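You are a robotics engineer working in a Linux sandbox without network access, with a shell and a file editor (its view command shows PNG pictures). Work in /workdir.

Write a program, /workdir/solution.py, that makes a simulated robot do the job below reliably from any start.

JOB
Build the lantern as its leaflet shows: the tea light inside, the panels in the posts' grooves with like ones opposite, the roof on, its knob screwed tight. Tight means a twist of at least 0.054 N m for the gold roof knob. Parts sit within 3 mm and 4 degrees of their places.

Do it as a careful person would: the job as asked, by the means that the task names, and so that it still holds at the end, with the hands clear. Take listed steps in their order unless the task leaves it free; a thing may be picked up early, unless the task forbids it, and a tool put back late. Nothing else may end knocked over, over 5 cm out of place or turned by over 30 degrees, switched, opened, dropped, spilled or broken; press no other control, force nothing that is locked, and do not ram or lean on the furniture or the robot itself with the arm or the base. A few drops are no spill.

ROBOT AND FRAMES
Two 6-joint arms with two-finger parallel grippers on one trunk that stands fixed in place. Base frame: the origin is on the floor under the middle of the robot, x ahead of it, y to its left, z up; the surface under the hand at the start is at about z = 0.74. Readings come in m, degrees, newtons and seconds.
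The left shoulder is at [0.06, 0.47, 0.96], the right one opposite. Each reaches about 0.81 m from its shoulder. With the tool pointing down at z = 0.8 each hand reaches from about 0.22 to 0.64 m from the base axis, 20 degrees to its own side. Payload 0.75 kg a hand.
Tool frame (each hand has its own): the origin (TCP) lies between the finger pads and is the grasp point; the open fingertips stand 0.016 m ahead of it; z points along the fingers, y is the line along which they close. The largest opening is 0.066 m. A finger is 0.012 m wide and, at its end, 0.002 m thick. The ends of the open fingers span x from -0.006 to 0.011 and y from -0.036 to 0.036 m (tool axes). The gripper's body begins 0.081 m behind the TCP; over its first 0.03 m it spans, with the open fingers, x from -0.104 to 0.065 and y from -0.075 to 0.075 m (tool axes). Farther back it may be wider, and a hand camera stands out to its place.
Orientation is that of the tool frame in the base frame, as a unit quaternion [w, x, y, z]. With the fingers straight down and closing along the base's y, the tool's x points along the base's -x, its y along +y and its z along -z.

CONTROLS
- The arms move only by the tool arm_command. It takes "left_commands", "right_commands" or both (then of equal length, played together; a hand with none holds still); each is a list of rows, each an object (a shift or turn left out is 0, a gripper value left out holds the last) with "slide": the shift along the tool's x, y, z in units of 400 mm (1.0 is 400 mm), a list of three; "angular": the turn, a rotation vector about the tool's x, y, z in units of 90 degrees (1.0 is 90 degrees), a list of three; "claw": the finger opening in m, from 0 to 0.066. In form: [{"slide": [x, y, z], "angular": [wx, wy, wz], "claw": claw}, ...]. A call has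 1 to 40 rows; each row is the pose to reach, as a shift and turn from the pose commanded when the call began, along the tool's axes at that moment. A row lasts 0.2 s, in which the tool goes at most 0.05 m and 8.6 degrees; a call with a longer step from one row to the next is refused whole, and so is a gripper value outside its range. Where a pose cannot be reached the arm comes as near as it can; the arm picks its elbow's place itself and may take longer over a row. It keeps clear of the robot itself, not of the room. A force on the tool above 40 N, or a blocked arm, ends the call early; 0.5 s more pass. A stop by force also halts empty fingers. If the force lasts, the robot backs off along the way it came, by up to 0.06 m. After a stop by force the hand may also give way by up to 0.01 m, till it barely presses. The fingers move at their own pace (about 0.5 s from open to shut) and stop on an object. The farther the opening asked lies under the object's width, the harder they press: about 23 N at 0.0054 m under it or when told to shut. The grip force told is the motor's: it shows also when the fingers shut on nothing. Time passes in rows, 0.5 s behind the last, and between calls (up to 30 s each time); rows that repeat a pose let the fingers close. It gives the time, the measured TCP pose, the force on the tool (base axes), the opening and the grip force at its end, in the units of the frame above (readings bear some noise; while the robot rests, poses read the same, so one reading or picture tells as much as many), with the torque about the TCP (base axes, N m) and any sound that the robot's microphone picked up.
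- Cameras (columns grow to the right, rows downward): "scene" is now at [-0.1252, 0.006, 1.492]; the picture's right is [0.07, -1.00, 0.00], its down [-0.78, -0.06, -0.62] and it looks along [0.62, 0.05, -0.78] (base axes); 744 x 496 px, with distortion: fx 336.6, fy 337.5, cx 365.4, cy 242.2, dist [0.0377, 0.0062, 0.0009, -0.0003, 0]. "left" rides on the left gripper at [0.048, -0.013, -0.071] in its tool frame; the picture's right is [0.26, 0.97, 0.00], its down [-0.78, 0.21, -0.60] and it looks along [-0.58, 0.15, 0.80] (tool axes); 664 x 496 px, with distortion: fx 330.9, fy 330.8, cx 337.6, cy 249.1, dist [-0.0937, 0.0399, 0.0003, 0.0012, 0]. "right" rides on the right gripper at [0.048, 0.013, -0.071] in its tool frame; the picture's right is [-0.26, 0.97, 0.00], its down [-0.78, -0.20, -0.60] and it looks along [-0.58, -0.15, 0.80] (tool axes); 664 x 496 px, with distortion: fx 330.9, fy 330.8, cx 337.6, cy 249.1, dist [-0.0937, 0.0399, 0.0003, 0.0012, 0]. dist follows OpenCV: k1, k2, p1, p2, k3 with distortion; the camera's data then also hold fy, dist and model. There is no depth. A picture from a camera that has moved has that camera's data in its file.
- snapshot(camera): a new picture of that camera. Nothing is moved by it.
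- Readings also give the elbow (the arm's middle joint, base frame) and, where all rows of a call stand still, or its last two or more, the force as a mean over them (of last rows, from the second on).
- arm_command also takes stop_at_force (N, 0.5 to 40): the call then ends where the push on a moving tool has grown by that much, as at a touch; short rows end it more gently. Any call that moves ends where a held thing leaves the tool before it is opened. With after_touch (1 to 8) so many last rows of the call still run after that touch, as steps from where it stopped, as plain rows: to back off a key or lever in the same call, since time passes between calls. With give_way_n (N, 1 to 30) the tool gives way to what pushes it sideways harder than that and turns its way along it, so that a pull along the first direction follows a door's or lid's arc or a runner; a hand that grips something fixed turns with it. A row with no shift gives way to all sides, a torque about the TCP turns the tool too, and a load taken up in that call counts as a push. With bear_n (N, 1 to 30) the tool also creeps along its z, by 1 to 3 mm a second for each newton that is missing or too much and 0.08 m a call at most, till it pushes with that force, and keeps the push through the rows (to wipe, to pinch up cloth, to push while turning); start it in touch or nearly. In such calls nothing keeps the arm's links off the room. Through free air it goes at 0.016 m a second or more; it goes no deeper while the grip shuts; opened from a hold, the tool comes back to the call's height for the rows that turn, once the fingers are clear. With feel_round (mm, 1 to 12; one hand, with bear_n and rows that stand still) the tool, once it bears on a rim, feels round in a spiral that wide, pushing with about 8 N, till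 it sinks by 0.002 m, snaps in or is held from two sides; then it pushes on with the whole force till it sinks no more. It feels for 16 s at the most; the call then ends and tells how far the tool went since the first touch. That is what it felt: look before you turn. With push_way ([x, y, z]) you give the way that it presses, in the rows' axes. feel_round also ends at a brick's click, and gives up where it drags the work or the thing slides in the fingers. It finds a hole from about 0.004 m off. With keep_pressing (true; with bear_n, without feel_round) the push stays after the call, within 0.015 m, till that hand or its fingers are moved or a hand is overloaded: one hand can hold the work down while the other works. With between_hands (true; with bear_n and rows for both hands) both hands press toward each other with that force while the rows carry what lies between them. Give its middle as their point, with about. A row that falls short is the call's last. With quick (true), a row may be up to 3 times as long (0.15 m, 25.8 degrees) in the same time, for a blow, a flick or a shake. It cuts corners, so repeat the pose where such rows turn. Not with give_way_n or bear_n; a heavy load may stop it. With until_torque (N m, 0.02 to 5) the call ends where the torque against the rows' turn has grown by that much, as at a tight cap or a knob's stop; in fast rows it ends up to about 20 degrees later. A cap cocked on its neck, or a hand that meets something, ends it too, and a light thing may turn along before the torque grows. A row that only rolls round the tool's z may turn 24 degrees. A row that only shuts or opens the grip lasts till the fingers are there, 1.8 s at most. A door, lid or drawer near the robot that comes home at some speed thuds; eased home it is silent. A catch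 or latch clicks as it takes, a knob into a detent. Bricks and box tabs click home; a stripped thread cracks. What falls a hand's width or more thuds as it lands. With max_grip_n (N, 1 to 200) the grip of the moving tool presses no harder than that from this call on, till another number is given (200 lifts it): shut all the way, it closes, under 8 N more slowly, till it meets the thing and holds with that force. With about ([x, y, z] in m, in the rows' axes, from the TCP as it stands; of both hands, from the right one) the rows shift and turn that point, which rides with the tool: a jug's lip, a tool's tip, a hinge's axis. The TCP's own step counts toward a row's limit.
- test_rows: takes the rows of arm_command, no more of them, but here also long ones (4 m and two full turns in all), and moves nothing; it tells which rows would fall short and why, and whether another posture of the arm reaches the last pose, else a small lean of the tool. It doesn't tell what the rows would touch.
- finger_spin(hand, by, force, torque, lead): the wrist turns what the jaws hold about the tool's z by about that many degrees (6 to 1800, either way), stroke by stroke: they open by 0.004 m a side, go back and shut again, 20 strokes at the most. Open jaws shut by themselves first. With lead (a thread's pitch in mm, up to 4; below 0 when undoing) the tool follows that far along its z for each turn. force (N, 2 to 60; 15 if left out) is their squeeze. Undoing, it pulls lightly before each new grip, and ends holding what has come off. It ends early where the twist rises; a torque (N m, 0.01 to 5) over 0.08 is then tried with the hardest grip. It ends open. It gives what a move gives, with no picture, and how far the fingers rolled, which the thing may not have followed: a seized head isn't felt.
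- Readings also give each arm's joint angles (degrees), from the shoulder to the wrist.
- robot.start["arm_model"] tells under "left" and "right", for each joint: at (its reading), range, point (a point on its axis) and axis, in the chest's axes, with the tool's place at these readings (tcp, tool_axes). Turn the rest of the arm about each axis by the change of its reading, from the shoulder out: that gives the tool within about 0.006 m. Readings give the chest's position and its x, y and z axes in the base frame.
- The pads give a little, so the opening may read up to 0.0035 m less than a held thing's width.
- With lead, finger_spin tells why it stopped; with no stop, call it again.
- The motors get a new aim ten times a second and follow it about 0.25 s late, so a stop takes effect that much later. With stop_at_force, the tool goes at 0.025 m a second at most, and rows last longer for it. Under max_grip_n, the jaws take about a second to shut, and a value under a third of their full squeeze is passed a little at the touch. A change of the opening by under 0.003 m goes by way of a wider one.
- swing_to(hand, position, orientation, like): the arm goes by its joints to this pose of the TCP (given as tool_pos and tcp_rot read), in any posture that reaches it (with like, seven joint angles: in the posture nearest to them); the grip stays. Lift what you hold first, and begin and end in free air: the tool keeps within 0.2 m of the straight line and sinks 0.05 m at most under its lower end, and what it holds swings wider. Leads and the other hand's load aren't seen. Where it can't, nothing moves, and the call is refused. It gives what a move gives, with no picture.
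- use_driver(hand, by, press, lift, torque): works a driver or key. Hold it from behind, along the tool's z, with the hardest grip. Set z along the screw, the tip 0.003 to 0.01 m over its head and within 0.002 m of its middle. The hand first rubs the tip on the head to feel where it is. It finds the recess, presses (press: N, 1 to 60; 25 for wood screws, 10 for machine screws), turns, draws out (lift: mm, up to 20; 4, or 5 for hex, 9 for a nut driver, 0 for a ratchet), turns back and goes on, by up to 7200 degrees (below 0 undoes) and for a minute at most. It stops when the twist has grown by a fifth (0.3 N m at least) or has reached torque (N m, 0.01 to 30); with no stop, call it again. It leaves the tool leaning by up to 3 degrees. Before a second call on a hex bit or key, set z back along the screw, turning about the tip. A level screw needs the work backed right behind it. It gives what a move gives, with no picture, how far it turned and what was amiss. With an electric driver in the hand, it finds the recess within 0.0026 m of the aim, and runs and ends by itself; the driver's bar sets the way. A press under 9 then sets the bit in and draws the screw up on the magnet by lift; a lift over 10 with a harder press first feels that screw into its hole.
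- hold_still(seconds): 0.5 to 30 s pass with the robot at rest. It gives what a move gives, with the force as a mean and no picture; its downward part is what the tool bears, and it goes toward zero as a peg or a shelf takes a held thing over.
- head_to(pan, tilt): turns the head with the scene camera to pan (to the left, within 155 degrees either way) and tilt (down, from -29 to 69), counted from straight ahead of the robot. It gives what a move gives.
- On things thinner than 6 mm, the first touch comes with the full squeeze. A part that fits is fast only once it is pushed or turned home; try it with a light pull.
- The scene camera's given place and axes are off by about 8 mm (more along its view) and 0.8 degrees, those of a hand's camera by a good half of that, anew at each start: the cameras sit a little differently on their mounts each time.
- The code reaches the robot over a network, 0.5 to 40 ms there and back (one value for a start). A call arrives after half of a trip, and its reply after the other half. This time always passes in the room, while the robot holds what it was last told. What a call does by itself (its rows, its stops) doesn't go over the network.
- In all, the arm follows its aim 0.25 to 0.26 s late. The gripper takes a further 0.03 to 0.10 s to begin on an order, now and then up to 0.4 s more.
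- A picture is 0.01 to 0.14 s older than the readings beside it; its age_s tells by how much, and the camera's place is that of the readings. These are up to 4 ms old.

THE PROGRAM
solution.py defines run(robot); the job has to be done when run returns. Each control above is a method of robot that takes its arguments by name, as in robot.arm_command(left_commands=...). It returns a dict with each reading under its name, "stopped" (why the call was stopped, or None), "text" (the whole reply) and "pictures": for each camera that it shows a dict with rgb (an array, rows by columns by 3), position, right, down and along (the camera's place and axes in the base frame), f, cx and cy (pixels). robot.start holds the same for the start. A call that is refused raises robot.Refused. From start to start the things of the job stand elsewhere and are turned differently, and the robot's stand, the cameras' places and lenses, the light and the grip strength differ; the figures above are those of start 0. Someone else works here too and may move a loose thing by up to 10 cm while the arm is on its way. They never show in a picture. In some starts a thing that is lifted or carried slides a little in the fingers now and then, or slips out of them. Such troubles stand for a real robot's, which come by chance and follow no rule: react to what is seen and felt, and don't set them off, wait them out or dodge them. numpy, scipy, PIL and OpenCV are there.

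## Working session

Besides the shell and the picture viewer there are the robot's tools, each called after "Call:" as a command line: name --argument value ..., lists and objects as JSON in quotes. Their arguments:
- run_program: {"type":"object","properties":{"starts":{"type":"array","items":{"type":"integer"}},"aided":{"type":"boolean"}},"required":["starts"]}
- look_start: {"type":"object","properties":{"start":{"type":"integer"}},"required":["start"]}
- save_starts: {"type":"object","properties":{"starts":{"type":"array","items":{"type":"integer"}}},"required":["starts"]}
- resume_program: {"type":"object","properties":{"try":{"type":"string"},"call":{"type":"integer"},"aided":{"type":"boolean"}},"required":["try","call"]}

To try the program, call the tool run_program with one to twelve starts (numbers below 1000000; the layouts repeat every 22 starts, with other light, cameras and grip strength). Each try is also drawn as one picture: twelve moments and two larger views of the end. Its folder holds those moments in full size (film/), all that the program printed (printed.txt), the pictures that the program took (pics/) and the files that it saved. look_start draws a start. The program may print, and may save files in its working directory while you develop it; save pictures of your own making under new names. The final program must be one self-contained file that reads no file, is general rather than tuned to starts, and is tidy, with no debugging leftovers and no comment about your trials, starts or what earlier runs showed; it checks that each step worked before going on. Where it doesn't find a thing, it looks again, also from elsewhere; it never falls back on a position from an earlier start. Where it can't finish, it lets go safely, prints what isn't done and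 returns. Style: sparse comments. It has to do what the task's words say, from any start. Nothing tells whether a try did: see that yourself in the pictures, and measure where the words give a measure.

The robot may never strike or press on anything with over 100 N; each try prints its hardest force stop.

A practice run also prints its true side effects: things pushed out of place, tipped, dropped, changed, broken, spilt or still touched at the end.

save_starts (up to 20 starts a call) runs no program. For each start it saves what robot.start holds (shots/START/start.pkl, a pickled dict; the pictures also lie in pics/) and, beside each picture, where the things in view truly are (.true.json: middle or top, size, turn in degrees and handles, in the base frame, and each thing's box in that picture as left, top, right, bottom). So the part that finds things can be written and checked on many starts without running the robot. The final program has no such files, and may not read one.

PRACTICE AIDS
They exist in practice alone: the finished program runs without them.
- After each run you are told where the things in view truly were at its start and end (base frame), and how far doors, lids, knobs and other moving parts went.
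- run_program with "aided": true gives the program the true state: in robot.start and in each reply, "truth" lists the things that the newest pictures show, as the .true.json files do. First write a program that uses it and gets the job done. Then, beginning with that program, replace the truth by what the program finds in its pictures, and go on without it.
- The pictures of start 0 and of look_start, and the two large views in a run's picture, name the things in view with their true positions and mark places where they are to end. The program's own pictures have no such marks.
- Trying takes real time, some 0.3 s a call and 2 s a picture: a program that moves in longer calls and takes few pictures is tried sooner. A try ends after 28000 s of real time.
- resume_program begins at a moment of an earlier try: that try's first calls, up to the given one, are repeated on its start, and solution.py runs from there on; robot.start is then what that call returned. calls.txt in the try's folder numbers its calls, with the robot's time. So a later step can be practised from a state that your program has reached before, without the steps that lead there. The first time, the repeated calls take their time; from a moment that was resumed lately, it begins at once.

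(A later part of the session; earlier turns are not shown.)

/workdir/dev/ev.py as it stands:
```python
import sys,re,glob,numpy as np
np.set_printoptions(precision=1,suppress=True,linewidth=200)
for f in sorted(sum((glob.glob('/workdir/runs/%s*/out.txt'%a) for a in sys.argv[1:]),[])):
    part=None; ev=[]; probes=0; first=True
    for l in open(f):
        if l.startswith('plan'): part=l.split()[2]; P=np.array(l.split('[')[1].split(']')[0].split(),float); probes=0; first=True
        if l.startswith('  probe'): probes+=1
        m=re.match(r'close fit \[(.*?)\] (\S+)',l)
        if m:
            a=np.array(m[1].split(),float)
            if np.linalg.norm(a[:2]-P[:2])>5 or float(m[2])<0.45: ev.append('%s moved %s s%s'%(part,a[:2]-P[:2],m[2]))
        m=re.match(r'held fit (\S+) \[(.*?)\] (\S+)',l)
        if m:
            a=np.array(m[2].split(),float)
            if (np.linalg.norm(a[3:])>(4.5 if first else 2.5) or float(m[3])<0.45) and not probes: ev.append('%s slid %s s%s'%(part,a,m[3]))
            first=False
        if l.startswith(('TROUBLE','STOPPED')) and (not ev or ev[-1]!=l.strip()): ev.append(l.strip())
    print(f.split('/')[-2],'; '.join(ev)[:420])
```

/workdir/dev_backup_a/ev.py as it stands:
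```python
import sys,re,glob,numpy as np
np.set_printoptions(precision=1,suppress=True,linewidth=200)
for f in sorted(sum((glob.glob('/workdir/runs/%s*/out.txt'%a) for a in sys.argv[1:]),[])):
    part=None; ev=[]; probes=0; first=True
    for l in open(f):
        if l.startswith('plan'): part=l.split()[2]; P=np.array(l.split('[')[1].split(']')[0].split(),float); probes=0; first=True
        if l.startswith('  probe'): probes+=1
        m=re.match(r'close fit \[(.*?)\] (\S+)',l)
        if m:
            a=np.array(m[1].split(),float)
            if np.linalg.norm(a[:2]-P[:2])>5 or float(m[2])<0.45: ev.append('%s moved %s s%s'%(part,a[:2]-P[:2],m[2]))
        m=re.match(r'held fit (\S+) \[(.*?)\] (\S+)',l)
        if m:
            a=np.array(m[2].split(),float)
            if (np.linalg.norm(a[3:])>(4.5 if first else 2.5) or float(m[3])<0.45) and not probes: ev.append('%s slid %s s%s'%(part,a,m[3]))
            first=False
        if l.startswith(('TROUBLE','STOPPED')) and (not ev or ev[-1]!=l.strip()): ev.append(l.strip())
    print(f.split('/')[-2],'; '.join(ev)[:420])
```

```bash
cd /workdir/dev; cat p5_find.py; sed -n 120,220p p3_plan.py
```

```text
# ---------------------------------------------------------------- finding things

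def locate_board(pic):
    """The board's pose in the robot's frame, or None; the scene picture is then placed in the board's frame."""
    value = pic.blue().astype(np.float32) - (likeness(pic.hue, HUES["wood"]) > 0.3)
    cell, best = 0.006, (0, None)
    grid = np.stack(np.meshgrid(np.arange(-0.45, 0.45, cell), np.arange(-0.85, 0.85, cell), 0, indexing="ij"), -1)[:, :, 0]
    for yaw in range(-45, 46, 3):
        points = moved(upright([0.5, 0, TABLE_HEIGHT + BOARD[2]], yaw), grid)
        uv = pic.project(points)
        cover = cv2.blur(sample(value, uv) * pic.inside(uv), tuple(int(n) for n in BOARD[1::-1] / cell))
        cover[np.abs(points[..., 0] - 0.55) > 0.28] = 0
        if cover.max() > best[0]:
            best = cover.max(), upright(points[np.unravel_index(cover.argmax(), cover.shape)], yaw)
    if best[0] < 0.15:
        return None
    fit = Fit(PLATE_TOP, best[1], play((0.8, 0.8, 2), (10, 10, 6)), [pic])
    note("board", best[0], fit.support, fit.seen, fit.T[:3, 3], yaw_of(fit.T), tilt_of(fit.T))
    if fit.support < 0.3:
        return None
    pic.T = inv(fit.T) @ pic.told
    eye, way = pic.told[:3, 3], fit.T[:3, 3] - pic.told[:3, 3]
    return upright(eye + way * (best[1][2, 3] - eye[2]) / way[2], yaw_of(fit.T))


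def silhouettes(pic, things):
    mask = np.zeros(pic.rgb.shape[:2], np.uint8)
    for shape, T in things:
        for solid in shape.solids:
            points = moved(T, solid)
            if ((points - pic.T[:3, 3]) @ pic.T[:3, 2]).min() > 0.02:
                cv2.fillConvexPoly(mask, cv2.convexHull(pic.project(points).round().astype(np.int32)), 1)
    return cv2.dilate(mask, np.ones((3, 3), np.uint8)) > 0


def level_at(xy):
    return np.where((np.abs(xy) < BOARD[:2] / 2).all(-1), 0, -BOARD[2])


def likely_places(part, pics, things, count=4):
    """Places where the pictures agree on a patch of the part's colour and size."""
    colour, height, radius = part.patch
    xy = np.stack(np.meshgrid(np.arange(-0.28, 0.3, 0.003), np.arange(-0.48, 0.5, 0.003), indexing="ij"), -1)
    points = np.dstack([xy, level_at(xy) + height])
    total, weight = np.zeros(xy.shape[:2]), np.full(xy.shape[:2], 0.7)
    for pic in pics:
        free = ~pic.robot & ~silhouettes(pic, things)
        like = likeness(pic.hue, HUES[colour]) * free
        if colour == "white":
            like *= np.clip(pic.soft.min(2) / 45 - 1.5, 0, 1)
        sums = cv2.integral(np.dstack([like, free]).astype(np.float32), sdepth=cv2.CV_64F)
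        depth = (points - pic.T[:3, 3]) @ pic.T[:3, 2]
        uv, r = pic.project(points) + 0.5, pic.K[0, 0] * radius / np.maximum(depth, 0.05)

        def within(scale):
            low, high = (np.clip(uv + s * scale * r[..., None], 0, free.shape[::-1]).round().astype(int) for s in (-1, 1))
            return sums[high[..., 1], high[..., 0]] - sums[low[..., 1], high[..., 0]] \
                - sums[high[..., 1], low[..., 0]] + sums[low[..., 1], low[..., 0]]

        core, rim = within(0.65), within(1.6) - within(1.15)
        share = np.minimum(core[..., 1] / (1.3 * r) ** 2, 1) * np.minimum(rim[..., 1] / (1.5 * r) ** 2, 1) * (depth > 0.05)
        total += share * (core[..., 0] / (core[..., 1] + 1) - rim[..., 0] / (rim[..., 1] + 1))
        weight += share
    score, places = total / weight, []
    while len(places) < count and score.max() > 0.12:
        places.append(xy[np.unravel_index(score.argmax(), score.shape)])
        note("   place", part.name, places[-1] * 1e3, score.max())
        score[np.linalg.norm(xy - places[-1], axis=2) < 1.5 * radius] = 0
    return places


def resting_poses(part, xy):
    """Ways in which a loose part may stand at this place, each with the spread to allow for."""
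    _, height, radius = part.patch
    over = np.abs(xy) - BOARD[:2] / 2
    square = part.symmetry == 90
    slack = 2 + 80 * radius
    for yaw in (0, 30, 60) if square else (0,):
        yield upright(np.r_[xy, level_at(xy)], yaw), play((0, 0, 10 * square), (slack, slack, 0))
        if abs(over.max()) < radius:
            tip = spin(np.cross(UP, unit(np.r_[np.sign(xy) * (over > -radius), 0])) * math.atan2(BOARD[2], 1.3 * radius))
            R = tip @ about(2, yaw)
            yield pose(np.r_[xy, height - 0.004] - R[:, 2] * height, R), play((5, 5, 10 * square), (slack, slack, 2), UP * height)


def best_pictures(shape, T, pics, things, count=3):
    def worth(pic):
        edges = Edges(shape, T, pic, things)
        return (edges.weight * (sample(pic.robot.view(np.uint8), edges.uv[None])[0] == 0)).sum() if len(edges.uv) else 0

    return sorted(pics, key=worth, reverse=True)[:count]


def merit(fit):
    return fit.support * min(1.0, fit.seen / 30) ** 0.5


def evidence(fit):
    return fit.score - 0.55 * fit.seen


def search(part, pics, things, most=0.4):
    """The best fit of a loose part to the pictures, wherever it lies, or None."""
    best = None
    for xy in likely_places(part, pics, things) if part.patch else ():
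        poses = list(resting_poses(part, xy))
        views = best_pictures(part.shape, poses[0][0], pics, things)
        for T, spread in poses:
            fit = Fit(part.shape, T, spread, views, things)
            worth = merit(fit) * (1 if tilt_of(T) < 0.1 else 0.9)
            note("     fit", show(fit.T), fit.support, fit.seen)
            if worth > most:
                best, most = fit, worth
        if best and most > 0.6:
            break
    return best
            break
        total = costs[index] + extra(*index)
        if total < least:
            best, least = index, total
    return best, least


def tightness(room, wanted=0.008):
    return np.inf if room < 0.0012 else 3 * max(1 - room / wanted, 0) ** 2


def plan_move(arm, part, goals, obstacles, rise, options=None, care=1.0):
    """The cost, grip and goal with which this arm best takes the part up and lowers it from rise above a goal."""
    options = part.grips if options is None else options
    pick, pick_room = arm.solve(raised(part.T @ options, (0, 0.012, 0.03, 0.05)))
    put, put_room = arm.solve(raised(np.array(goals)[None] @ options[:, None], np.linspace(0, rise, 4)))
    lean = -np.degrees(np.arcsin((np.array(goals)[None] @ options[:, None])[..., 2, 0]))
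    off_centre = np.linalg.norm(moved(np.eye(4), options[:, :3, :3] @ PAD + options[:, :3, 3])[:, :2], axis=1)
    picking = 0.3 * strain(pick, pick_room)[:, 0] + (np.maximum(48 - pick[:, 0, 2], 0) / 10) ** 2 + 15 * off_centre
    costs = care * strain(put, put_room).mean(-1) + picking[:, None] + ((lean - part.lean) / np.where(lean * part.lean > 0, 35, 20)) ** 2
    costs[(put_room.min(-1) < 0) | (pick_room[:, :3].min(-1) < 0)[:, None]] = np.inf
    pick_costs = {}

    def collisions(i, k):
        if i not in pick_costs:
            pick_costs[i] = tightness(min(clearance(arm, pick[i], part.opening, obstacles).min(),
                                          clearance(arm, pick[i, 1:], part.opening, [(part.shape, part.T)]).min() + 0.004))
        if pick_costs[i] == np.inf:
            return np.inf
        return pick_costs[i] + tightness(clearance(arm, put[i, k], part.width + 0.01, obstacles).min(), 0.005)

    index, cost = cheapest(costs, collisions, 12000)
    return (cost, None, None) if index is None else (cost, options[index[0]], goals[index[1]])


def between(arm, a, b, step=0.015):
    """Joint readings from a (left out) to b, no farther apart than the step."""
    ends = arm.chain(np.array([a, b]))[2]
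    length = max(np.linalg.norm(ends[0, :3, 3] - ends[1, :3, 3]), np.abs(b - a).max() * 0.0035)
    n = max(1, math.ceil(length / step))
    return a + np.outer(np.arange(1, n + 1) / n, b - a)


def plan_path(arm, goal, opening, obstacles, load=None):
    """Joint readings that lead up from where the arm is, across and down to the goal, clear of the obstacles."""
    heights = np.arange(17) * 0.0125
    up, down = (arm.solve(raised(arm.tool(q), heights))[0] for q in (arm.q, goal))
    for column, q in ((up, arm.q), (down, goal)):
        column[:, 5] = np.clip(q[5] + wrap(column[:, 5] - q[5]), *LIMITS[5])
        column[:, 4] = np.maximum(column[:, 4], 8)
    up_room, down_room = (clearance(arm, column, opening, obstacles, load) for column in (up, down))

    def usable(room):
        return [k for k in (0, 2, 4, 7, 10, 13, 16) if room[:k + 1].min() > min(room[0], 0.004) - 0.003]

    best = (-np.inf, None)
    for i, k, hump in sorted(itertools.product(usable(up_room), usable(down_room), (0, 8, 18, 30)),
                             key=lambda c: c[0] + c[1] + 0.8 * c[2]):
        ends = min(up_room[i], down_room[k])
        if ends <= best[0]:
            continue
        across = between(arm, up[i], down[k])
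        across[:, 1] -= hump * np.abs(np.sin(np.pi * np.arange(1, len(across) + 1) / len(across))) ** 0.6
        room = min(ends, clearance(arm, across, opening, obstacles, load).min())
        if room > best[0]:
            best = room, np.vstack([up[1:i + 1][::-2][::-1], across[::-2][::-1], down[:k][::2][::-1]])
        if room > 0.018:
            break
    if best[0] < 0.004:
        raise Trouble("no free way for the arm")
    return best[1]


def plan_view(arm, point, distances, obstacles, screens, side=None):
    """Joint readings from which the hand's camera sees this point, if wanted along a given compass direction."""
    mount = arm.mount()
    sight = mount[:3, :3] @ unit(np.array([0, -0.25, 1]))
    axes = np.array([hand_axes(yaw, lean) for yaw in range(0, 360, 20) for lean in range(-40, 41, 10)])
    T = np.tile(np.eye(4), (len(distances), len(axes), 1, 1))
    T[..., :3, :3] = axes
    eyes = point - np.array(distances)[:, None, None] * (axes @ sight)
    T[..., :3, 3] = eyes - axes @ mount[:3, 3]
    q, room = arm.solve(T)
    way = axes @ sight
    wanted = -UP if side is None else unit(np.r_[about(2, side)[:2, 0], -1.6])
    costs = 6 * (1 - way @ wanted) + 0.15 * strain(q, room) + np.abs(q - arm.q).max(-1) / 250 + 0.3 * np.arange(len(distances))[:, None]
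    costs[room < 2] = np.inf
    probes = point + box((0.024, 0.024, 0.012))

    def hindrance(i, k):
        hidden = np.zeros(len(probes), bool)
        for shape, at in screens:
            hidden |= shape.hides(at, probes, eyes[i, k])
        return 4 * hidden.mean() + tightness(clearance(arm, q[i, k], arm.width, obstacles)[0] - 0.015, 0.02)

    index, _ = cheapest(costs, hindrance)
    if index is None:
        raise Trouble("no place to look from")
    return q[index]
```

Call:
run_program --starts '[112,123,125,126,127,128,129,130,131]' --aided true

```text
start 112: the program ran to its end; ended at 813 s after 584 calls; force stops 0; side effects: none; picture: runs/041_start112/film.png
truly, at the start (base frame, m): battery tea light middle [0.607, 0.207, 0.771], turned 91.0 degrees; grooved corner post middle [0.36, -0.175, 0.809], turned 0.0 degrees; grooved corner post middle [0.36, -0.225, 0.809], turned 0.0 degrees; grooved corner post middle [0.36, -0.275, 0.809], turned 90.0 degrees; grooved corner post middle [0.36, -0.325, 0.809], turned -90.0 degrees; white snowflake panel middle [0.549, 0.12, 0.8], turned -90.0 degrees; red star panel middle [0.509, -0.3, 0.8], turned -90.0 degrees; white snowflake panel middle [0.549, -0.18, 0.8], turned -90.0 degrees; red star panel middle [0.509, 0.24, 0.8], turned -90.0 degrees; lantern roof middle [0.378, 0.288, 0.781], turned -132.0 degrees; gold roof knob middle [0.372, 0.123, 0.767], turned -35.0 degrees; blue project board middle [0.45, -0.03, 0.754], turned -90.0 degrees; lantern base middle [0.49, -0.03, 0.761], turned -90.0 degrees; lantern leaflet middle [0.768, -0.133, 0.873], turned -80.0 degrees; address label middle [0.576, 0.41, 0.815], turned -90.0 degrees
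truly, at the end (base frame, m): grooved corner post middle [0.434, -0.092, 0.813], turned -180.0 degrees; grooved corner post middle [0.433, -0.008, 0.813], turned 91.0 degrees; grooved corner post middle [0.518, -0.007, 0.813], turned -1.0 degrees; white snowflake panel middle [0.434, -0.05, 0.818], turned -90.0 degrees; red star panel middle [0.476, -0.007, 0.818], turned 180.0 degrees; lantern roof middle [0.476, -0.049, 0.892], turned -179.0 degrees; gold roof knob middle [0.476, -0.049, 0.93], turned -155.0 degrees; red mailer right front ear middle [0.325, 0.545, 0.741], turned to -0.0 degrees (shut 90.0, open 0.0); red mailer front wall middle [0.324, 0.66, 0.741], turned to 0.0 degrees (shut 90.0, open 0.0); red mailer right outer wall middle [0.41, 0.537, 0.741], turned to -0.0 degrees (shut 90.0, open 0.0); red mailer right wall top middle [0.41, 0.504, 0.741], turned to 0.0 degrees (shut 90.0, open 0.0); red mailer right inner wall middle [0.41, 0.472, 0.741], turned to 0.0 degrees (shut 90.0, open 0.0); red mailer middle [0.41, 0.66, 0.741], turned -90.0 degrees; red mailer right back ear middle [0.495, 0.545, 0.741], turned to 0.0 degrees (shut 90.0, open 0.0); red mailer left front ear middle [0.325, 0.775, 0.741], turned to -0.0 degrees (shut 90.0, open 0.0); red mailer back wall middle [0.496, 0.66, 0.741], turned to -0.0 degrees (shut 90.0, open 0.0)
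truly, parts that move: red mailer right front ear turns from 90 (shut) to 0 (open) degrees: -0 at the start, -0 to -0 on the way, -0 at the end; red mailer front wall turns from 90 (shut) to 0 (open) degrees: 0 at the start, 0 to 0 on the way, 0 at the end; red mailer right outer wall turns from 90 (shut) to 0 (open) degrees: -0 at the start, -0 to -0 on the way, -0 at the end; red mailer right wall top turns from 90 (shut) to 0 (open) degrees: 0 at the start, 0 to 0 on the way, 0 at the end; red mailer right inner wall turns from 90 (shut) to 0 (open) degrees: 0 at the start, 0 to 0 on the way, 0 at the end; red mailer right back ear turns from 90 (shut) to 0 (open) degrees: 0 at the start, 0 to 0 on the way, 0 at the end; red mailer left front ear turns from 90 (shut) to 0 (open) degrees: -0 at the start, -0 to -0 on the way, -0 at the end; red mailer back wall turns from 90 (shut) to 0 (open) degrees: -0 at the start, -0 to -0 on the way, -0 at the end
Trying again: the panel is not in its place
Trying again: the panel is not in its place
Trying again: the panel is not in its place
Trying again: the panel is not in its place
The lantern is built.

start 123: the program ran to its end; ended at 731 s after 511 calls; force stops 0; side effects: none; picture: runs/041_start123/film.png
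truly, at the start (base frame, m): battery tea light middle [0.452, 0.144, 0.771], turned 34.0 degrees; grooved corner post middle [0.41, -0.225, 0.809], turned 0.0 degrees; grooved corner post middle [0.41, -0.275, 0.809], turned 0.0 degrees; grooved corner post middle [0.41, -0.325, 0.809], turned 90.0 degrees; grooved corner post middle [0.41, -0.375, 0.809], turned -90.0 degrees; white snowflake panel middle [0.599, 0.07, 0.8], turned -90.0 degrees; red star panel middle [0.559, -0.35, 0.8], turned -90.0 degrees; white snowflake panel middle [0.599, -0.23, 0.8], turned -90.0 degrees; red star panel middle [0.559, 0.19, 0.8], turned -90.0 degrees; lantern roof middle [0.432, 0.262, 0.781], turned -28.0 degrees; gold roof knob middle [0.482, -0.203, 0.767], turned 159.0 degrees; blue project board middle [0.5, -0.08, 0.754], turned -90.0 degrees; lantern base middle [0.54, -0.08, 0.761], turned -90.0 degrees
truly, at the end (base frame, m): grooved corner post middle [0.489, -0.14, 0.813], turned -179.0 degrees; grooved corner post middle [0.489, -0.056, 0.813], turned 91.0 degrees; grooved corner post middle [0.572, -0.056, 0.813], turned 1.0 degrees; white snowflake panel middle [0.489, -0.098, 0.818], turned -90.0 degrees; red star panel middle [0.531, -0.056, 0.818], turned -180.0 degrees; lantern roof middle [0.531, -0.098, 0.893], turned -89.0 degrees; gold roof knob middle [0.531, -0.098, 0.93], turned 82.0 degrees; red mailer front wall middle [0.374, 0.61, 0.741], turned to 0.0 degrees (shut 90.0, open 0.0); red mailer right front ear middle [0.375, 0.495, 0.741], turned to -0.0 degrees (shut 90.0, open 0.0); red mailer middle [0.46, 0.61, 0.741], turned -90.0 degrees; red mailer left front ear middle [0.375, 0.725, 0.741], turned to -0.0 degrees (shut 90.0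, open 0.0); red mailer right outer wall middle [0.46, 0.487, 0.741], turned to -0.0 degrees (shut 90.0, open 0.0); red mailer right wall top middle [0.46, 0.454, 0.741], turned to 0.0 degrees (shut 90.0, open 0.0); red mailer right inner wall middle [0.46, 0.422, 0.741], turned to 0.0 degrees (shut 90.0, open 0.0); red mailer left outer wall middle [0.46, 0.733, 0.741], turned to -0.0 degrees (shut 90.0, open 0.0); red mailer back wall middle [0.546, 0.61, 0.741], turned to -0.0 degrees (shut 90.0, open 0.0)
truly, parts that move: red mailer front wall turns from 90 (shut) to 0 (open) degrees: 0 at the start, 0 to 0 on the way, 0 at the end; red mailer right front ear turns from 90 (shut) to 0 (open) degrees: -0 at the start, -0 to -0 on the way, -0 at the end; red mailer right outer wall turns from 90 (shut) to 0 (open) degrees: -0 at the start, -0 to -0 on the way, -0 at the end; red mailer left front ear turns from 90 (shut) to 0 (open) degrees: -0 at the start, -0 to -0 on the way, -0 at the end; red mailer right inner wall turns from 90 (shut) to 0 (open) degrees: 0 at the start, 0 to 0 on the way, 0 at the end; red mailer right wall top turns from 90 (shut) to 0 (open) degrees: 0 at the start, 0 to 0 on the way, 0 at the end; red mailer right back ear turns from 90 (shut) to 0 (open) degrees: 0 at the start, 0 to 0 on the way, 0 at the end; red mailer left outer wall turns from 90 (shut) to 0 (open) degrees: -0 at the start, -0 to -0 on the way, -0 at the end
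The lantern is built.

start 125: the program ran to its end; ended at 728 s after 515 calls; force stops 0; side effects: none; picture: runs/041_start125/film.png
truly, at the start (base frame, m): battery tea light middle [0.568, 0.275, 0.771], turned -128.0 degrees; grooved corner post middle [0.36, -0.125, 0.809], turned 0.0 degrees; grooved corner post middle [0.36, -0.175, 0.809], turned 0.0 degrees; grooved corner post middle [0.36, -0.225, 0.809], turned 90.0 degrees; grooved corner post middle [0.36, -0.275, 0.809], turned -90.0 degrees; white snowflake panel middle [0.549, 0.17, 0.8], turned -90.0 degrees; red star panel middle [0.509, -0.25, 0.8], turned -90.0 degrees; white snowflake panel middle [0.549, -0.13, 0.8], turned -90.0 degrees; red star panel middle [0.509, 0.29, 0.8], turned -90.0 degrees; lantern roof middle [0.321, 0.354, 0.78], turned -176.0 degrees; gold roof knob middle [0.418, -0.242, 0.767], turned -53.0 degrees; blue project board middle [0.45, 0.02, 0.754], turned -90.0 degrees; lantern base middle [0.49, 0.02, 0.761], turned -90.0 degrees; lantern leaflet middle [0.737, 0.017, 0.873], turned -90.0 degrees
truly, at the end (base frame, m): grooved corner post middle [0.439, -0.039, 0.813], turned -180.0 degrees; grooved corner post middle [0.439, 0.045, 0.813], turned 90.0 degrees; grooved corner post middle [0.523, 0.044, 0.813], turned -1.0 degrees; white snowflake panel middle [0.439, 0.002, 0.818], turned -90.0 degrees; red star panel middle [0.482, 0.045, 0.818], turned 179.0 degrees; lantern roof middle [0.481, 0.002, 0.892], turned -179.0 degrees; gold roof knob middle [0.481, 0.002, 0.93], turned -76.0 degrees; red mailer right front ear middle [0.325, 0.595, 0.741], turned to -0.0 degrees (shut 90.0, open 0.0); red mailer right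 wall top middle [0.41, 0.554, 0.741], turned to 0.0 degrees (shut 90.0, open 0.0); red mailer right outer wall middle [0.41, 0.587, 0.741], turned to -0.0 degrees (shut 90.0, open 0.0); red mailer right inner wall middle [0.41, 0.522, 0.741], turned to 0.0 degrees (shut 90.0, open 0.0); red mailer front wall middle [0.324, 0.71, 0.741], turned to 0.0 degrees (shut 90.0, open 0.0); red mailer middle [0.41, 0.71, 0.741], turned -90.0 degrees; red mailer right back ear middle [0.495, 0.595, 0.741], turned to 0.0 degrees (shut 90.0, open 0.0); address label middle [0.576, 0.46, 0.815], turned -90.0 degrees; red mailer back wall middle [0.496, 0.71, 0.741], turned to -0.0 degrees (shut 90.0, open 0.0)
truly, parts that move: red mailer right front ear turns from 90 (shut) to 0 (open) degrees: -0 at the start, -0 to -0 on the way, -0 at the end; red mailer right wall top turns from 90 (shut) to 0 (open) degrees: 0 at the start, 0 to 0 on the way, 0 at the end; red mailer right outer wall turns from 90 (shut) to 0 (open) degrees: -0 at the start, -0 to -0 on the way, -0 at the end; red mailer right inner wall turns from 90 (shut) to 0 (open) degrees: 0 at the start, 0 to 0 on the way, 0 at the end; red mailer front wall turns from 90 (shut) to 0 (open) degrees: 0 at the start, 0 to 0 on the way, 0 at the end; red mailer right back ear turns from 90 (shut) to 0 (open) degrees: 0 at the start, 0 to 0 on the way, 0 at the end; red mailer back wall turns from 90 (shut) to 0 (open) degrees: -0 at the start, -0 to -0 on the way, -0 at the end
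The lantern is built.

start 126: the program ran to its end; ended at 741 s after 537 calls; force stops 0; side effects: none; picture: runs/041_start126/film.png
truly, at the start (base frame, m): battery tea light middle [0.335, -0.015, 0.771], turned -89.0 degrees; grooved corner post middle [0.36, -0.125, 0.809], turned 0.0 degrees; grooved corner post middle [0.36, -0.175, 0.809], turned 0.0 degrees; grooved corner post middle [0.36, -0.225, 0.809], turned 90.0 degrees; grooved corner post middle [0.36, -0.275, 0.809], turned -90.0 degrees; white snowflake panel middle [0.549, 0.17, 0.8], turned -90.0 degrees; red star panel middle [0.509, -0.25, 0.8], turned -90.0 degrees; white snowflake panel middle [0.549, -0.13, 0.8], turned -90.0 degrees; red star panel middle [0.509, 0.29, 0.8], turned -90.0 degrees; lantern roof middle [0.337, 0.347, 0.781], turned 48.0 degrees; blue project board middle [0.45, 0.02, 0.754], turned -90.0 degrees; lantern base middle [0.49, 0.02, 0.761], turned -90.0 degrees
truly, at the end (base frame, m): grooved corner post middle [0.427, -0.042, 0.813], turned -179.0 degrees; grooved corner post middle [0.426, 0.042, 0.813], turned 91.0 degrees; grooved corner post middle [0.51, 0.043, 0.813], turned 1.0 degrees; white snowflake panel middle [0.426, 0.0, 0.818], turned -89.0 degrees; red star panel middle [0.468, 0.043, 0.818], turned -179.0 degrees; lantern roof middle [0.468, 0.001, 0.892], turned 2.0 degrees; gold roof knob middle [0.468, 0.001, 0.93], turned 133.0 degrees; red mailer right front ear middle [0.325, 0.595, 0.741], turned to -0.0 degrees (shut 90.0, open 0.0); red mailer right wall top middle [0.41, 0.554, 0.741], turned to 0.0 degrees (shut 90.0, open 0.0); red mailer right outer wall middle [0.41, 0.587, 0.741],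 turned to -0.0 degrees (shut 90.0, open 0.0); red mailer right inner wall middle [0.41, 0.522, 0.741], turned to 0.0 degrees (shut 90.0, open 0.0); red mailer front wall middle [0.324, 0.71, 0.741], turned to 0.0 degrees (shut 90.0, open 0.0); red mailer middle [0.41, 0.71, 0.741], turned -90.0 degrees; red mailer right back ear middle [0.494, 0.595, 0.741], turned to 0.0 degrees (shut 90.0, open 0.0); address label middle [0.575, 0.46, 0.815], turned -90.0 degrees; red mailer back wall middle [0.496, 0.71, 0.741], turned to -0.0 degrees (shut 90.0, open 0.0)
truly, parts that move: red mailer right front ear turns from 90 (shut) to 0 (open) degrees: -0 at the start, -0 to -0 on the way, -0 at the end; red mailer right wall top turns from 90 (shut) to 0 (open) degrees: 0 at the start, 0 to 0 on the way, 0 at the end; red mailer right outer wall turns from 90 (shut) to 0 (open) degrees: -0 at the start, -0 to -0 on the way, -0 at the end; red mailer right inner wall turns from 90 (shut) to 0 (open) degrees: 0 at the start, 0 to 0 on the way, 0 at the end; red mailer front wall turns from 90 (shut) to 0 (open) degrees: 0 at the start, 0 to 0 on the way, 0 at the end; red mailer right back ear turns from 90 (shut) to 0 (open) degrees: 0 at the start, 0 to 0 on the way, 0 at the end; red mailer back wall turns from 90 (shut) to 0 (open) degrees: -0 at the start, -0 to -0 on the way, -0 at the end
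The lantern is built.

start 127: the program ran to its end; ended at 642 s after 445 calls; force stops 0; side effects: none; picture: runs/041_start127/film.png
truly, at the start (base frame, m): battery tea light middle [0.425, 0.099, 0.771], turned -102.0 degrees; grooved corner post middle [0.36, -0.175, 0.809], turned 0.0 degrees; grooved corner post middle [0.36, -0.225, 0.809], turned 0.0 degrees; grooved corner post middle [0.36, -0.275, 0.809], turned 90.0 degrees; grooved corner post middle [0.36, -0.325, 0.809], turned -90.0 degrees; white snowflake panel middle [0.549, 0.12, 0.8], turned -90.0 degrees; red star panel middle [0.509, -0.3, 0.8], turned -90.0 degrees; white snowflake panel middle [0.549, -0.18, 0.8], turned -90.0 degrees; red star panel middle [0.509, 0.24, 0.8], turned -90.0 degrees; lantern roof middle [0.33, 0.261, 0.781], turned -79.0 degrees; gold roof knob middle [0.465, -0.37, 0.767], turned 176.0 degrees; blue project board middle [0.45, -0.03, 0.754], turned -90.0 degrees; lantern base middle [0.49, -0.03, 0.761], turned -90.0 degrees; address label middle [0.576, 0.41, 0.815], turned -90.0 degrees; lantern leaflet middle [0.778, 0.042, 0.873], turned -93.0 degrees
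truly, at the end (base frame, m): grooved corner post middle [0.433, -0.082, 0.813], turned -179.0 degrees; grooved corner post middle [0.433, 0.001, 0.813], turned 91.0 degrees; grooved corner post middle [0.517, 0.002, 0.813], turned 1.0 degrees; white snowflake panel middle [0.433, -0.041, 0.818], turned -89.0 degrees; red star panel middle [0.475, 0.002, 0.818], turned -180.0 degrees; lantern roof middle [0.475, -0.04, 0.892], turned -179.0 degrees; gold roof knob middle [0.475, -0.04, 0.93], turned 50.0 degrees; red mailer right front ear middle [0.325, 0.545, 0.741], turned to -0.0 degrees (shut 90.0, open 0.0); red mailer front wall middle [0.324, 0.66, 0.741], turned to 0.0 degrees (shut 90.0, open 0.0); red mailer right outer wall middle [0.41, 0.537, 0.741], turned to -0.0 degrees (shut 90.0, open 0.0); red mailer right wall top middle [0.41, 0.504, 0.741], turned to 0.0 degrees (shut 90.0, open 0.0); red mailer right inner wall middle [0.41, 0.472, 0.741], turned to 0.0 degrees (shut 90.0, open 0.0); red mailer middle [0.41, 0.66, 0.741], turned -90.0 degrees; red mailer right back ear middle [0.495, 0.545, 0.741], turned to 0.0 degrees (shut 90.0, open 0.0); red mailer left front ear middle [0.325, 0.775, 0.741], turned to -0.0 degrees (shut 90.0, open 0.0); red mailer back wall middle [0.496, 0.66, 0.741], turned to -0.0 degrees (shut 90.0, open 0.0)
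truly, parts that move: red mailer right front ear turns from 90 (shut) to 0 (open) degrees: -0 at the start, -0 to -0 on the way, -0 at the end; red mailer front wall turns from 90 (shut) to 0 (open) degrees: 0 at the start, 0 to 0 on the way, 0 at the end; red mailer right outer wall turns from 90 (shut) to 0 (open) degrees: -0 at the start, -0 to -0 on the way, -0 at the end; red mailer right wall top turns from 90 (shut) to 0 (open) degrees: 0 at the start, 0 to 0 on the way, 0 at the end; red mailer right inner wall turns from 90 (shut) to 0 (open) degrees: 0 at the start, 0 to 0 on the way, 0 at the end; red mailer right back ear turns from 90 (shut) to 0 (open) degrees: 0 at the start, 0 to 0 on the way, 0 at the end; red mailer left front ear turns from 90 (shut) to 0 (open) degrees: -0 at the start, -0 to -0 on the way, -0 at the end; red mailer back wall turns from 90 (shut) to 0 (open) degrees: -0 at the start, -0 to -0 on the way, -0 at the end
The lantern is built.

start 128: the program ran to its end; ended at 671 s after 482 calls; force stops 0; side effects: none; picture: runs/041_start128/film.png
truly, at the start (base frame, m): battery tea light middle [0.392, 0.03, 0.771], turned 93.0 degrees; grooved corner post middle [0.41, -0.175, 0.809], turned 0.0 degrees; grooved corner post middle [0.41, -0.225, 0.809], turned 0.0 degrees; grooved corner post middle [0.41, -0.275, 0.809], turned 90.0 degrees; grooved corner post middle [0.41, -0.325, 0.809], turned -90.0 degrees; white snowflake panel middle [0.599, 0.12, 0.8], turned -90.0 degrees; red star panel middle [0.559, -0.3, 0.8], turned -90.0 degrees; white snowflake panel middle [0.599, -0.18, 0.8], turned -90.0 degrees; red star panel middle [0.559, 0.24, 0.8], turned -90.0 degrees; lantern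 roof middle [0.362, 0.289, 0.78], turned -90.0 degrees; gold roof knob middle [0.489, 0.156, 0.767], turned -71.0 degrees; blue project board middle [0.5, -0.03, 0.754], turned -90.0 degrees; lantern base middle [0.54, -0.03, 0.761], turned -90.0 degrees
truly, at the end (base frame, m): grooved corner post middle [0.489, -0.091, 0.813], turned -179.0 degrees; grooved corner post middle [0.489, -0.007, 0.813], turned 91.0 degrees; grooved corner post middle [0.573, -0.007, 0.813], turned 1.0 degrees; white snowflake panel middle [0.489, -0.049, 0.818], turned -90.0 degrees; red star panel middle [0.532, -0.006, 0.818], turned 180.0 degrees; lantern roof middle [0.531, -0.049, 0.892], turned 91.0 degrees; gold roof knob middle [0.531, -0.049, 0.93], turned 16.0 degrees; red mailer right front ear middle [0.375, 0.545, 0.741], turned to -0.0 degrees (shut 90.0, open 0.0); red mailer front wall middle [0.374, 0.66, 0.741], turned to 0.0 degrees (shut 90.0, open 0.0); red mailer right outer wall middle [0.46, 0.537, 0.741], turned to -0.0 degrees (shut 90.0, open 0.0); red mailer right wall top middle [0.46, 0.504, 0.741], turned to 0.0 degrees (shut 90.0, open 0.0); red mailer right inner wall middle [0.46, 0.472, 0.741], turned to 0.0 degrees (shut 90.0, open 0.0); red mailer middle [0.46, 0.66, 0.741], turned -90.0 degrees; red mailer left front ear middle [0.375, 0.775, 0.741], turned to -0.0 degrees (shut 90.0, open 0.0); red mailer right back ear middle [0.545, 0.545, 0.741], turned to 0.0 degrees (shut 90.0, open 0.0); red mailer back wall middle [0.546, 0.66, 0.741], turned to -0.0 degrees (shut 90.0, open 0.0)
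truly, parts that move: red mailer right front ear turns from 90 (shut) to 0 (open) degrees: -0 at the start, -0 to -0 on the way, -0 at the end; red mailer front wall turns from 90 (shut) to 0 (open) degrees: 0 at the start, 0 to 0 on the way, 0 at the end; red mailer right outer wall turns from 90 (shut) to 0 (open) degrees: -0 at the start, -0 to -0 on the way, -0 at the end; red mailer right wall top turns from 90 (shut) to 0 (open) degrees: 0 at the start, 0 to 0 on the way, 0 at the end; red mailer right inner wall turns from 90 (shut) to 0 (open) degrees: 0 at the start, 0 to 0 on the way, 0 at the end; red mailer right back ear turns from 90 (shut) to 0 (open) degrees: 0 at the start, 0 to 0 on the way, 0 at the end; red mailer left front ear turns from 90 (shut) to 0 (open) degrees: -0 at the start, -0 to -0 on the way, -0 at the end; red mailer back wall turns from 90 (shut) to 0 (open) degrees: -0 at the start, -0 to -0 on the way, -0 at the end
The lantern is built.

start 129: the program ran to its end; ended at 753 s after 540 calls; force stops 0; side effects: none; picture: runs/041_start129/film.png
truly, at the start (base frame, m): battery tea light middle [0.328, 0.004, 0.771], turned -46.0 degrees; grooved corner post middle [0.31, -0.225, 0.809], turned 0.0 degrees; grooved corner post middle [0.31, -0.275, 0.809], turned 0.0 degrees; grooved corner post middle [0.31, -0.325, 0.809], turned 90.0 degrees; grooved corner post middle [0.31, -0.375, 0.809], turned -90.0 degrees; white snowflake panel middle [0.499, 0.07, 0.8], turned -90.0 degrees; red star panel middle [0.459, -0.35, 0.8], turned -90.0 degrees; white snowflake panel middle [0.499, -0.23, 0.8], turned -90.0 degrees; red star panel middle [0.459, 0.19, 0.8], turned -90.0 degrees; lantern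 roof middle [0.375, 0.13, 0.781], turned 162.0 degrees; gold roof knob middle [0.407, -0.205, 0.767], turned 93.0 degrees; lantern base middle [0.44, -0.08, 0.761], turned -90.0 degrees; blue project board middle [0.4, -0.08, 0.754], turned -90.0 degrees; lantern leaflet middle [0.726, -0.081, 0.873], turned -90.0 degrees; address label middle [0.526, 0.36, 0.815], turned -90.0 degrees
truly, at the end (base frame, m): grooved corner post middle [0.388, -0.139, 0.813], turned -179.0 degrees; grooved corner post middle [0.388, -0.055, 0.813], turned 91.0 degrees; grooved corner post middle [0.472, -0.055, 0.813], turned 1.0 degrees; white snowflake panel middle [0.388, -0.097, 0.818], turned -90.0 degrees; red star panel middle [0.43, -0.055, 0.818], turned 180.0 degrees; lantern roof middle [0.43, -0.097, 0.892], turned 91.0 degrees; gold roof knob middle [0.43, -0.097, 0.93], turned -142.0 degrees; red mailer front wall middle [0.274, 0.61, 0.741], turned to 0.0 degrees (shut 90.0, open 0.0); red mailer right front ear middle [0.275, 0.495, 0.741], turned to -0.0 degrees (shut 90.0, open 0.0); red mailer middle [0.36, 0.61, 0.741], turned -90.0 degrees; red mailer right outer wall middle [0.36, 0.487, 0.741], turned to -0.0 degrees (shut 90.0, open 0.0); red mailer right wall top middle [0.36, 0.454, 0.741], turned to 0.0 degrees (shut 90.0, open 0.0); red mailer right inner wall middle [0.36, 0.422, 0.741], turned to 0.0 degrees (shut 90.0, open 0.0); red mailer back wall middle [0.446, 0.61, 0.741], turned to -0.0 degrees (shut 90.0, open 0.0); red mailer right back ear middle [0.445, 0.495, 0.741], turned to 0.0 degrees (shut 90.0, open 0.0); red mailer lid middle [0.53, 0.61, 0.741], turned to -0.0 degrees (shut 90.0, open 0.0)
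truly, parts that move: red mailer front wall turns from 90 (shut) to 0 (open) degrees: 0 at the start, 0 to 0 on the way, 0 at the end; red mailer right front ear turns from 90 (shut) to 0 (open) degrees: -0 at the start, -0 to -0 on the way, -0 at the end; red mailer right outer wall turns from 90 (shut) to 0 (open) degrees: -0 at the start, -0 to -0 on the way, -0 at the end; red mailer right wall top turns from 90 (shut) to 0 (open) degrees: 0 at the start, 0 to 0 on the way, 0 at the end; red mailer right inner wall turns from 90 (shut) to 0 (open) degrees: 0 at the start, 0 to 0 on the way, 0 at the end; red mailer right back ear turns from 90 (shut) to 0 (open) degrees: 0 at the start, 0 to 0 on the way, 0 at the end; red mailer back wall turns from 90 (shut) to 0 (open) degrees: -0 at the start, -0 to -0 on the way, -0 at the end; red mailer lid turns from 90 (shut) to 0 (open) degrees: -0 at the start, -0 to -0 on the way, -0 at the end
Trying again: the roof is not seen in the fingers
Trying again: a move ended early: stopped in row 1 (right hand): the held thing left the tool; the commanded pose is now the measured one
The lantern is built.

start 130: the program ran to its end; ended at 662 s after 448 calls; force stops 0; side effects: none; picture: runs/041_start130/film.png
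truly, at the start (base frame, m): battery tea light middle [0.545, -0.238, 0.771], turned 97.0 degrees; grooved corner post middle [0.41, -0.275, 0.809], turned 0.0 degrees; grooved corner post middle [0.41, -0.325, 0.809], turned 0.0 degrees; grooved corner post middle [0.41, -0.375, 0.809], turned 90.0 degrees; grooved corner post middle [0.41, -0.425, 0.809], turned -90.0 degrees; white snowflake panel middle [0.599, 0.02, 0.8], turned -90.0 degrees; red star panel middle [0.559, -0.4, 0.8], turned -90.0 degrees; white snowflake panel middle [0.599, -0.28, 0.8], turned -90.0 degrees; red star panel middle [0.559, 0.14, 0.8], turned -90.0 degrees; lantern roof middle [0.436, 0.212, 0.781], turned 115.0 degrees; gold roof knob middle [0.511, -0.419, 0.767], turned -143.0 degrees; blue project board middle [0.5, -0.13, 0.754], turned -90.0 degrees; lantern base middle [0.54, -0.13, 0.761], turned -90.0 degrees
truly, at the end (base frame, m): grooved corner post middle [0.489, -0.19, 0.813], turned -179.0 degrees; grooved corner post middle [0.489, -0.106, 0.813], turned 90.0 degrees; grooved corner post middle [0.573, -0.106, 0.813], turned 1.0 degrees; white snowflake panel middle [0.489, -0.149, 0.818], turned -90.0 degrees; red star panel middle [0.532, -0.106, 0.818], turned 180.0 degrees; lantern roof middle [0.531, -0.148, 0.892], turned 91.0 degrees; gold roof knob middle [0.531, -0.148, 0.93], turned -25.0 degrees; red mailer front wall middle [0.374, 0.56, 0.741], turned to 0.0 degrees (shut 90.0, open 0.0); red mailer right front ear middle [0.375, 0.445, 0.741], turned to -0.0 degrees (shut 90.0, open 0.0); red mailer left front ear middle [0.375, 0.675, 0.741], turned to -0.0 degrees (shut 90.0, open 0.0); red mailer middle [0.46, 0.56, 0.741], turned -90.0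 degrees; red mailer right outer wall middle [0.46, 0.437, 0.741], turned to -0.0 degrees (shut 90.0, open 0.0); red mailer left outer wall middle [0.46, 0.683, 0.741], turned to -0.0 degrees (shut 90.0, open 0.0); red mailer right wall top middle [0.46, 0.404, 0.741], turned to 0.0 degrees (shut 90.0, open 0.0); red mailer left wall top middle [0.46, 0.716, 0.741], turned to 0.0 degrees (shut 90.0, open 0.0); red mailer right inner wall middle [0.46, 0.372, 0.741], turned to 0.0 degrees (shut 90.0, open 0.0)
truly, parts that move: red mailer front wall turns from 90 (shut) to 0 (open) degrees: 0 at the start, 0 to 0 on the way, 0 at the end; red mailer right front ear turns from 90 (shut) to 0 (open) degrees: -0 at the start, -0 to -0 on the way, -0 at the end; red mailer right outer wall turns from 90 (shut) to 0 (open) degrees: -0 at the start, -0 to -0 on the way, -0 at the end; red mailer left wall top turns from 90 (shut) to 0 (open) degrees: 0 at the start, 0 to 0 on the way, 0 at the end; red mailer left front ear turns from 90 (shut) to 0 (open) degrees: -0 at the start, -0 to -0 on the way, -0 at the end; red mailer left outer wall turns from 90 (shut) to 0 (open) degrees: -0 at the start, -0 to -0 on the way, -0 at the end; red mailer right inner wall turns from 90 (shut) to 0 (open) degrees: 0 at the start, 0 to 0 on the way, 0 at the end; red mailer right wall top turns from 90 (shut) to 0 (open) degrees: 0 at the start, 0 to 0 on the way, 0 at the end
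The lantern is built.

start 131: the program ran to its end; ended at 708 s after 485 calls; force stops 0; side effects: none; picture: runs/041_start131/film.png
truly, at the start (base frame, m): battery tea light middle [0.52, 0.399, 0.771], turned -64.0 degrees; grooved corner post middle [0.31, -0.075, 0.809], turned 0.0 degrees; grooved corner post middle [0.31, -0.125, 0.809], turned 0.0 degrees; grooved corner post middle [0.31, -0.175, 0.809], turned 90.0 degrees; grooved corner post middle [0.31, -0.225, 0.809], turned -90.0 degrees; white snowflake panel middle [0.499, 0.22, 0.8], turned -90.0 degrees; red star panel middle [0.459, -0.2, 0.8], turned -90.0 degrees; white snowflake panel middle [0.499, -0.08, 0.8], turned -90.0 degrees; red star panel middle [0.459, 0.34, 0.8], turned -90.0 degrees; lantern roof middle [0.376, 0.377, 0.781], turned 100.0 degrees; gold roof knob middle [0.509, -0.231, 0.767], turned -104.0 degrees; lantern base middle [0.44, 0.07, 0.761], turned -90.0 degrees; blue project board middle [0.4, 0.07, 0.754], turned -90.0 degrees; lantern leaflet middle [0.725, 0.121, 0.873], turned -101.0 degrees
truly, at the end (base frame, m): grooved corner post middle [0.392, 0.011, 0.813], turned 180.0 degrees; grooved corner post middle [0.392, 0.095, 0.813], turned 91.0 degrees; grooved corner post middle [0.476, 0.095, 0.813], turned 0.0 degrees; white snowflake panel middle [0.392, 0.052, 0.818], turned -90.0 degrees; red star panel middle [0.434, 0.095, 0.818], turned 180.0 degrees; lantern roof middle [0.434, 0.053, 0.892], turned 1.0 degrees; gold roof knob middle [0.434, 0.053, 0.93], turned 40.0 degrees; red mailer right inner wall middle [0.36, 0.572, 0.741], turned to 0.0 degrees (shut 90.0, open 0.0); red mailer right wall top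 middle [0.36, 0.604, 0.741], turned to 0.0 degrees (shut 90.0, open 0.0); red mailer right front ear middle [0.275, 0.645, 0.741], turned to -0.0 degrees (shut 90.0, open 0.0); red mailer right outer wall middle [0.36, 0.637, 0.741], turned to -0.0 degrees (shut 90.0, open 0.0); address label middle [0.525, 0.51, 0.815], turned -90.0 degrees; red mailer right back ear middle [0.444, 0.645, 0.741], turned to 0.0 degrees (shut 90.0, open 0.0); red mailer front wall middle [0.274, 0.76, 0.741], turned to 0.0 degrees (shut 90.0, open 0.0); red mailer middle [0.36, 0.76, 0.741], turned -90.0 degrees; label feeder middle [0.566, 0.51, 0.777], turned -90.0 degrees
truly, parts that move: red mailer right inner wall turns from 90 (shut) to 0 (open) degrees: 0 at the start, 0 to 0 on the way, 0 at the end; red mailer right wall top turns from 90 (shut) to 0 (open) degrees: 0 at the start, 0 to 0 on the way, 0 at the end; red mailer right front ear turns from 90 (shut) to 0 (open) degrees: -0 at the start, -0 to -0 on the way, -0 at the end; red mailer right outer wall turns from 90 (shut) to 0 (open) degrees: -0 at the start, -0 to -0 on the way, -0 at the end; red mailer right back ear turns from 90 (shut) to 0 (open) degrees: 0 at the start, 0 to 0 on the way, 0 at the end; red mailer right lid wing turns from 90 (shut) to 0 (open) degrees: 0 at the start, 0 to 0 on the way, 0 at the end; red mailer front wall turns from 90 (shut) to 0 (open) degrees: 0 at the start, 0 to 0 on the way, 0 at the end
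The lantern is built.
```

```bash
cd /workdir/dev; python3 ev.py 041 | cut -c1-220; grep -n "TROUBLE" /workdir/runs/041_start112/out.txt /workdir/runs/041_start129/out.txt
```

```text
041_start112 tea moved [0.  5.4] s0.931; TROUBLE the panel is not in its place; roof moved [7.  1.1] s0.858
041_start123 roof moved [6.4 1. ] s0.873
041_start125 
041_start126 panel slid [ 0.2  1.5  0.   1.9 -0.3  5.8] s0.928; roof moved [7.  0.9] s0.95; TROUBLE out of reach knob
041_start127 roof moved [6.7 3.5] s0.928
041_start128 tea moved [0.6 5.5] s0.966; roof moved [6.  4.2] s0.948
041_start129 panel slid [ 0.2 -2.3  0.  -3.2 -0.7 -0.7] s0.969; roof slid [ 0.3 -0.1  0.4  8.9  0.  28.1] s0.927; TROUBLE the roof is not seen in the fingers; TROUBLE a move ended early: stopped in row 1 (right hand): th
041_start130 
041_start131 roof slid [ 0.1  0.1  0.   1.1 -0.1  2.7] s0.886
/workdir/runs/041_start112/out.txt:309:TROUBLE the panel is not in its place
/workdir/runs/041_start112/out.txt:369:TROUBLE the panel is not in its place
/workdir/runs/041_start112/out.txt:429:TROUBLE the panel is not in its place
/workdir/runs/041_start112/out.txt:484:TROUBLE the panel is not in its place
/workdir/runs/041_start129/out.txt:445:TROUBLE the roof is not seen in the fingers
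/workdir/runs/041_start129/out.txt:447:TROUBLE a move ended early: stopped in row 1 (right hand): the held thing left the tool; the commanded pose is now the measured one
/workdir/runs/041_start129/out.txt:494:TROUBLE out of reach knob
```

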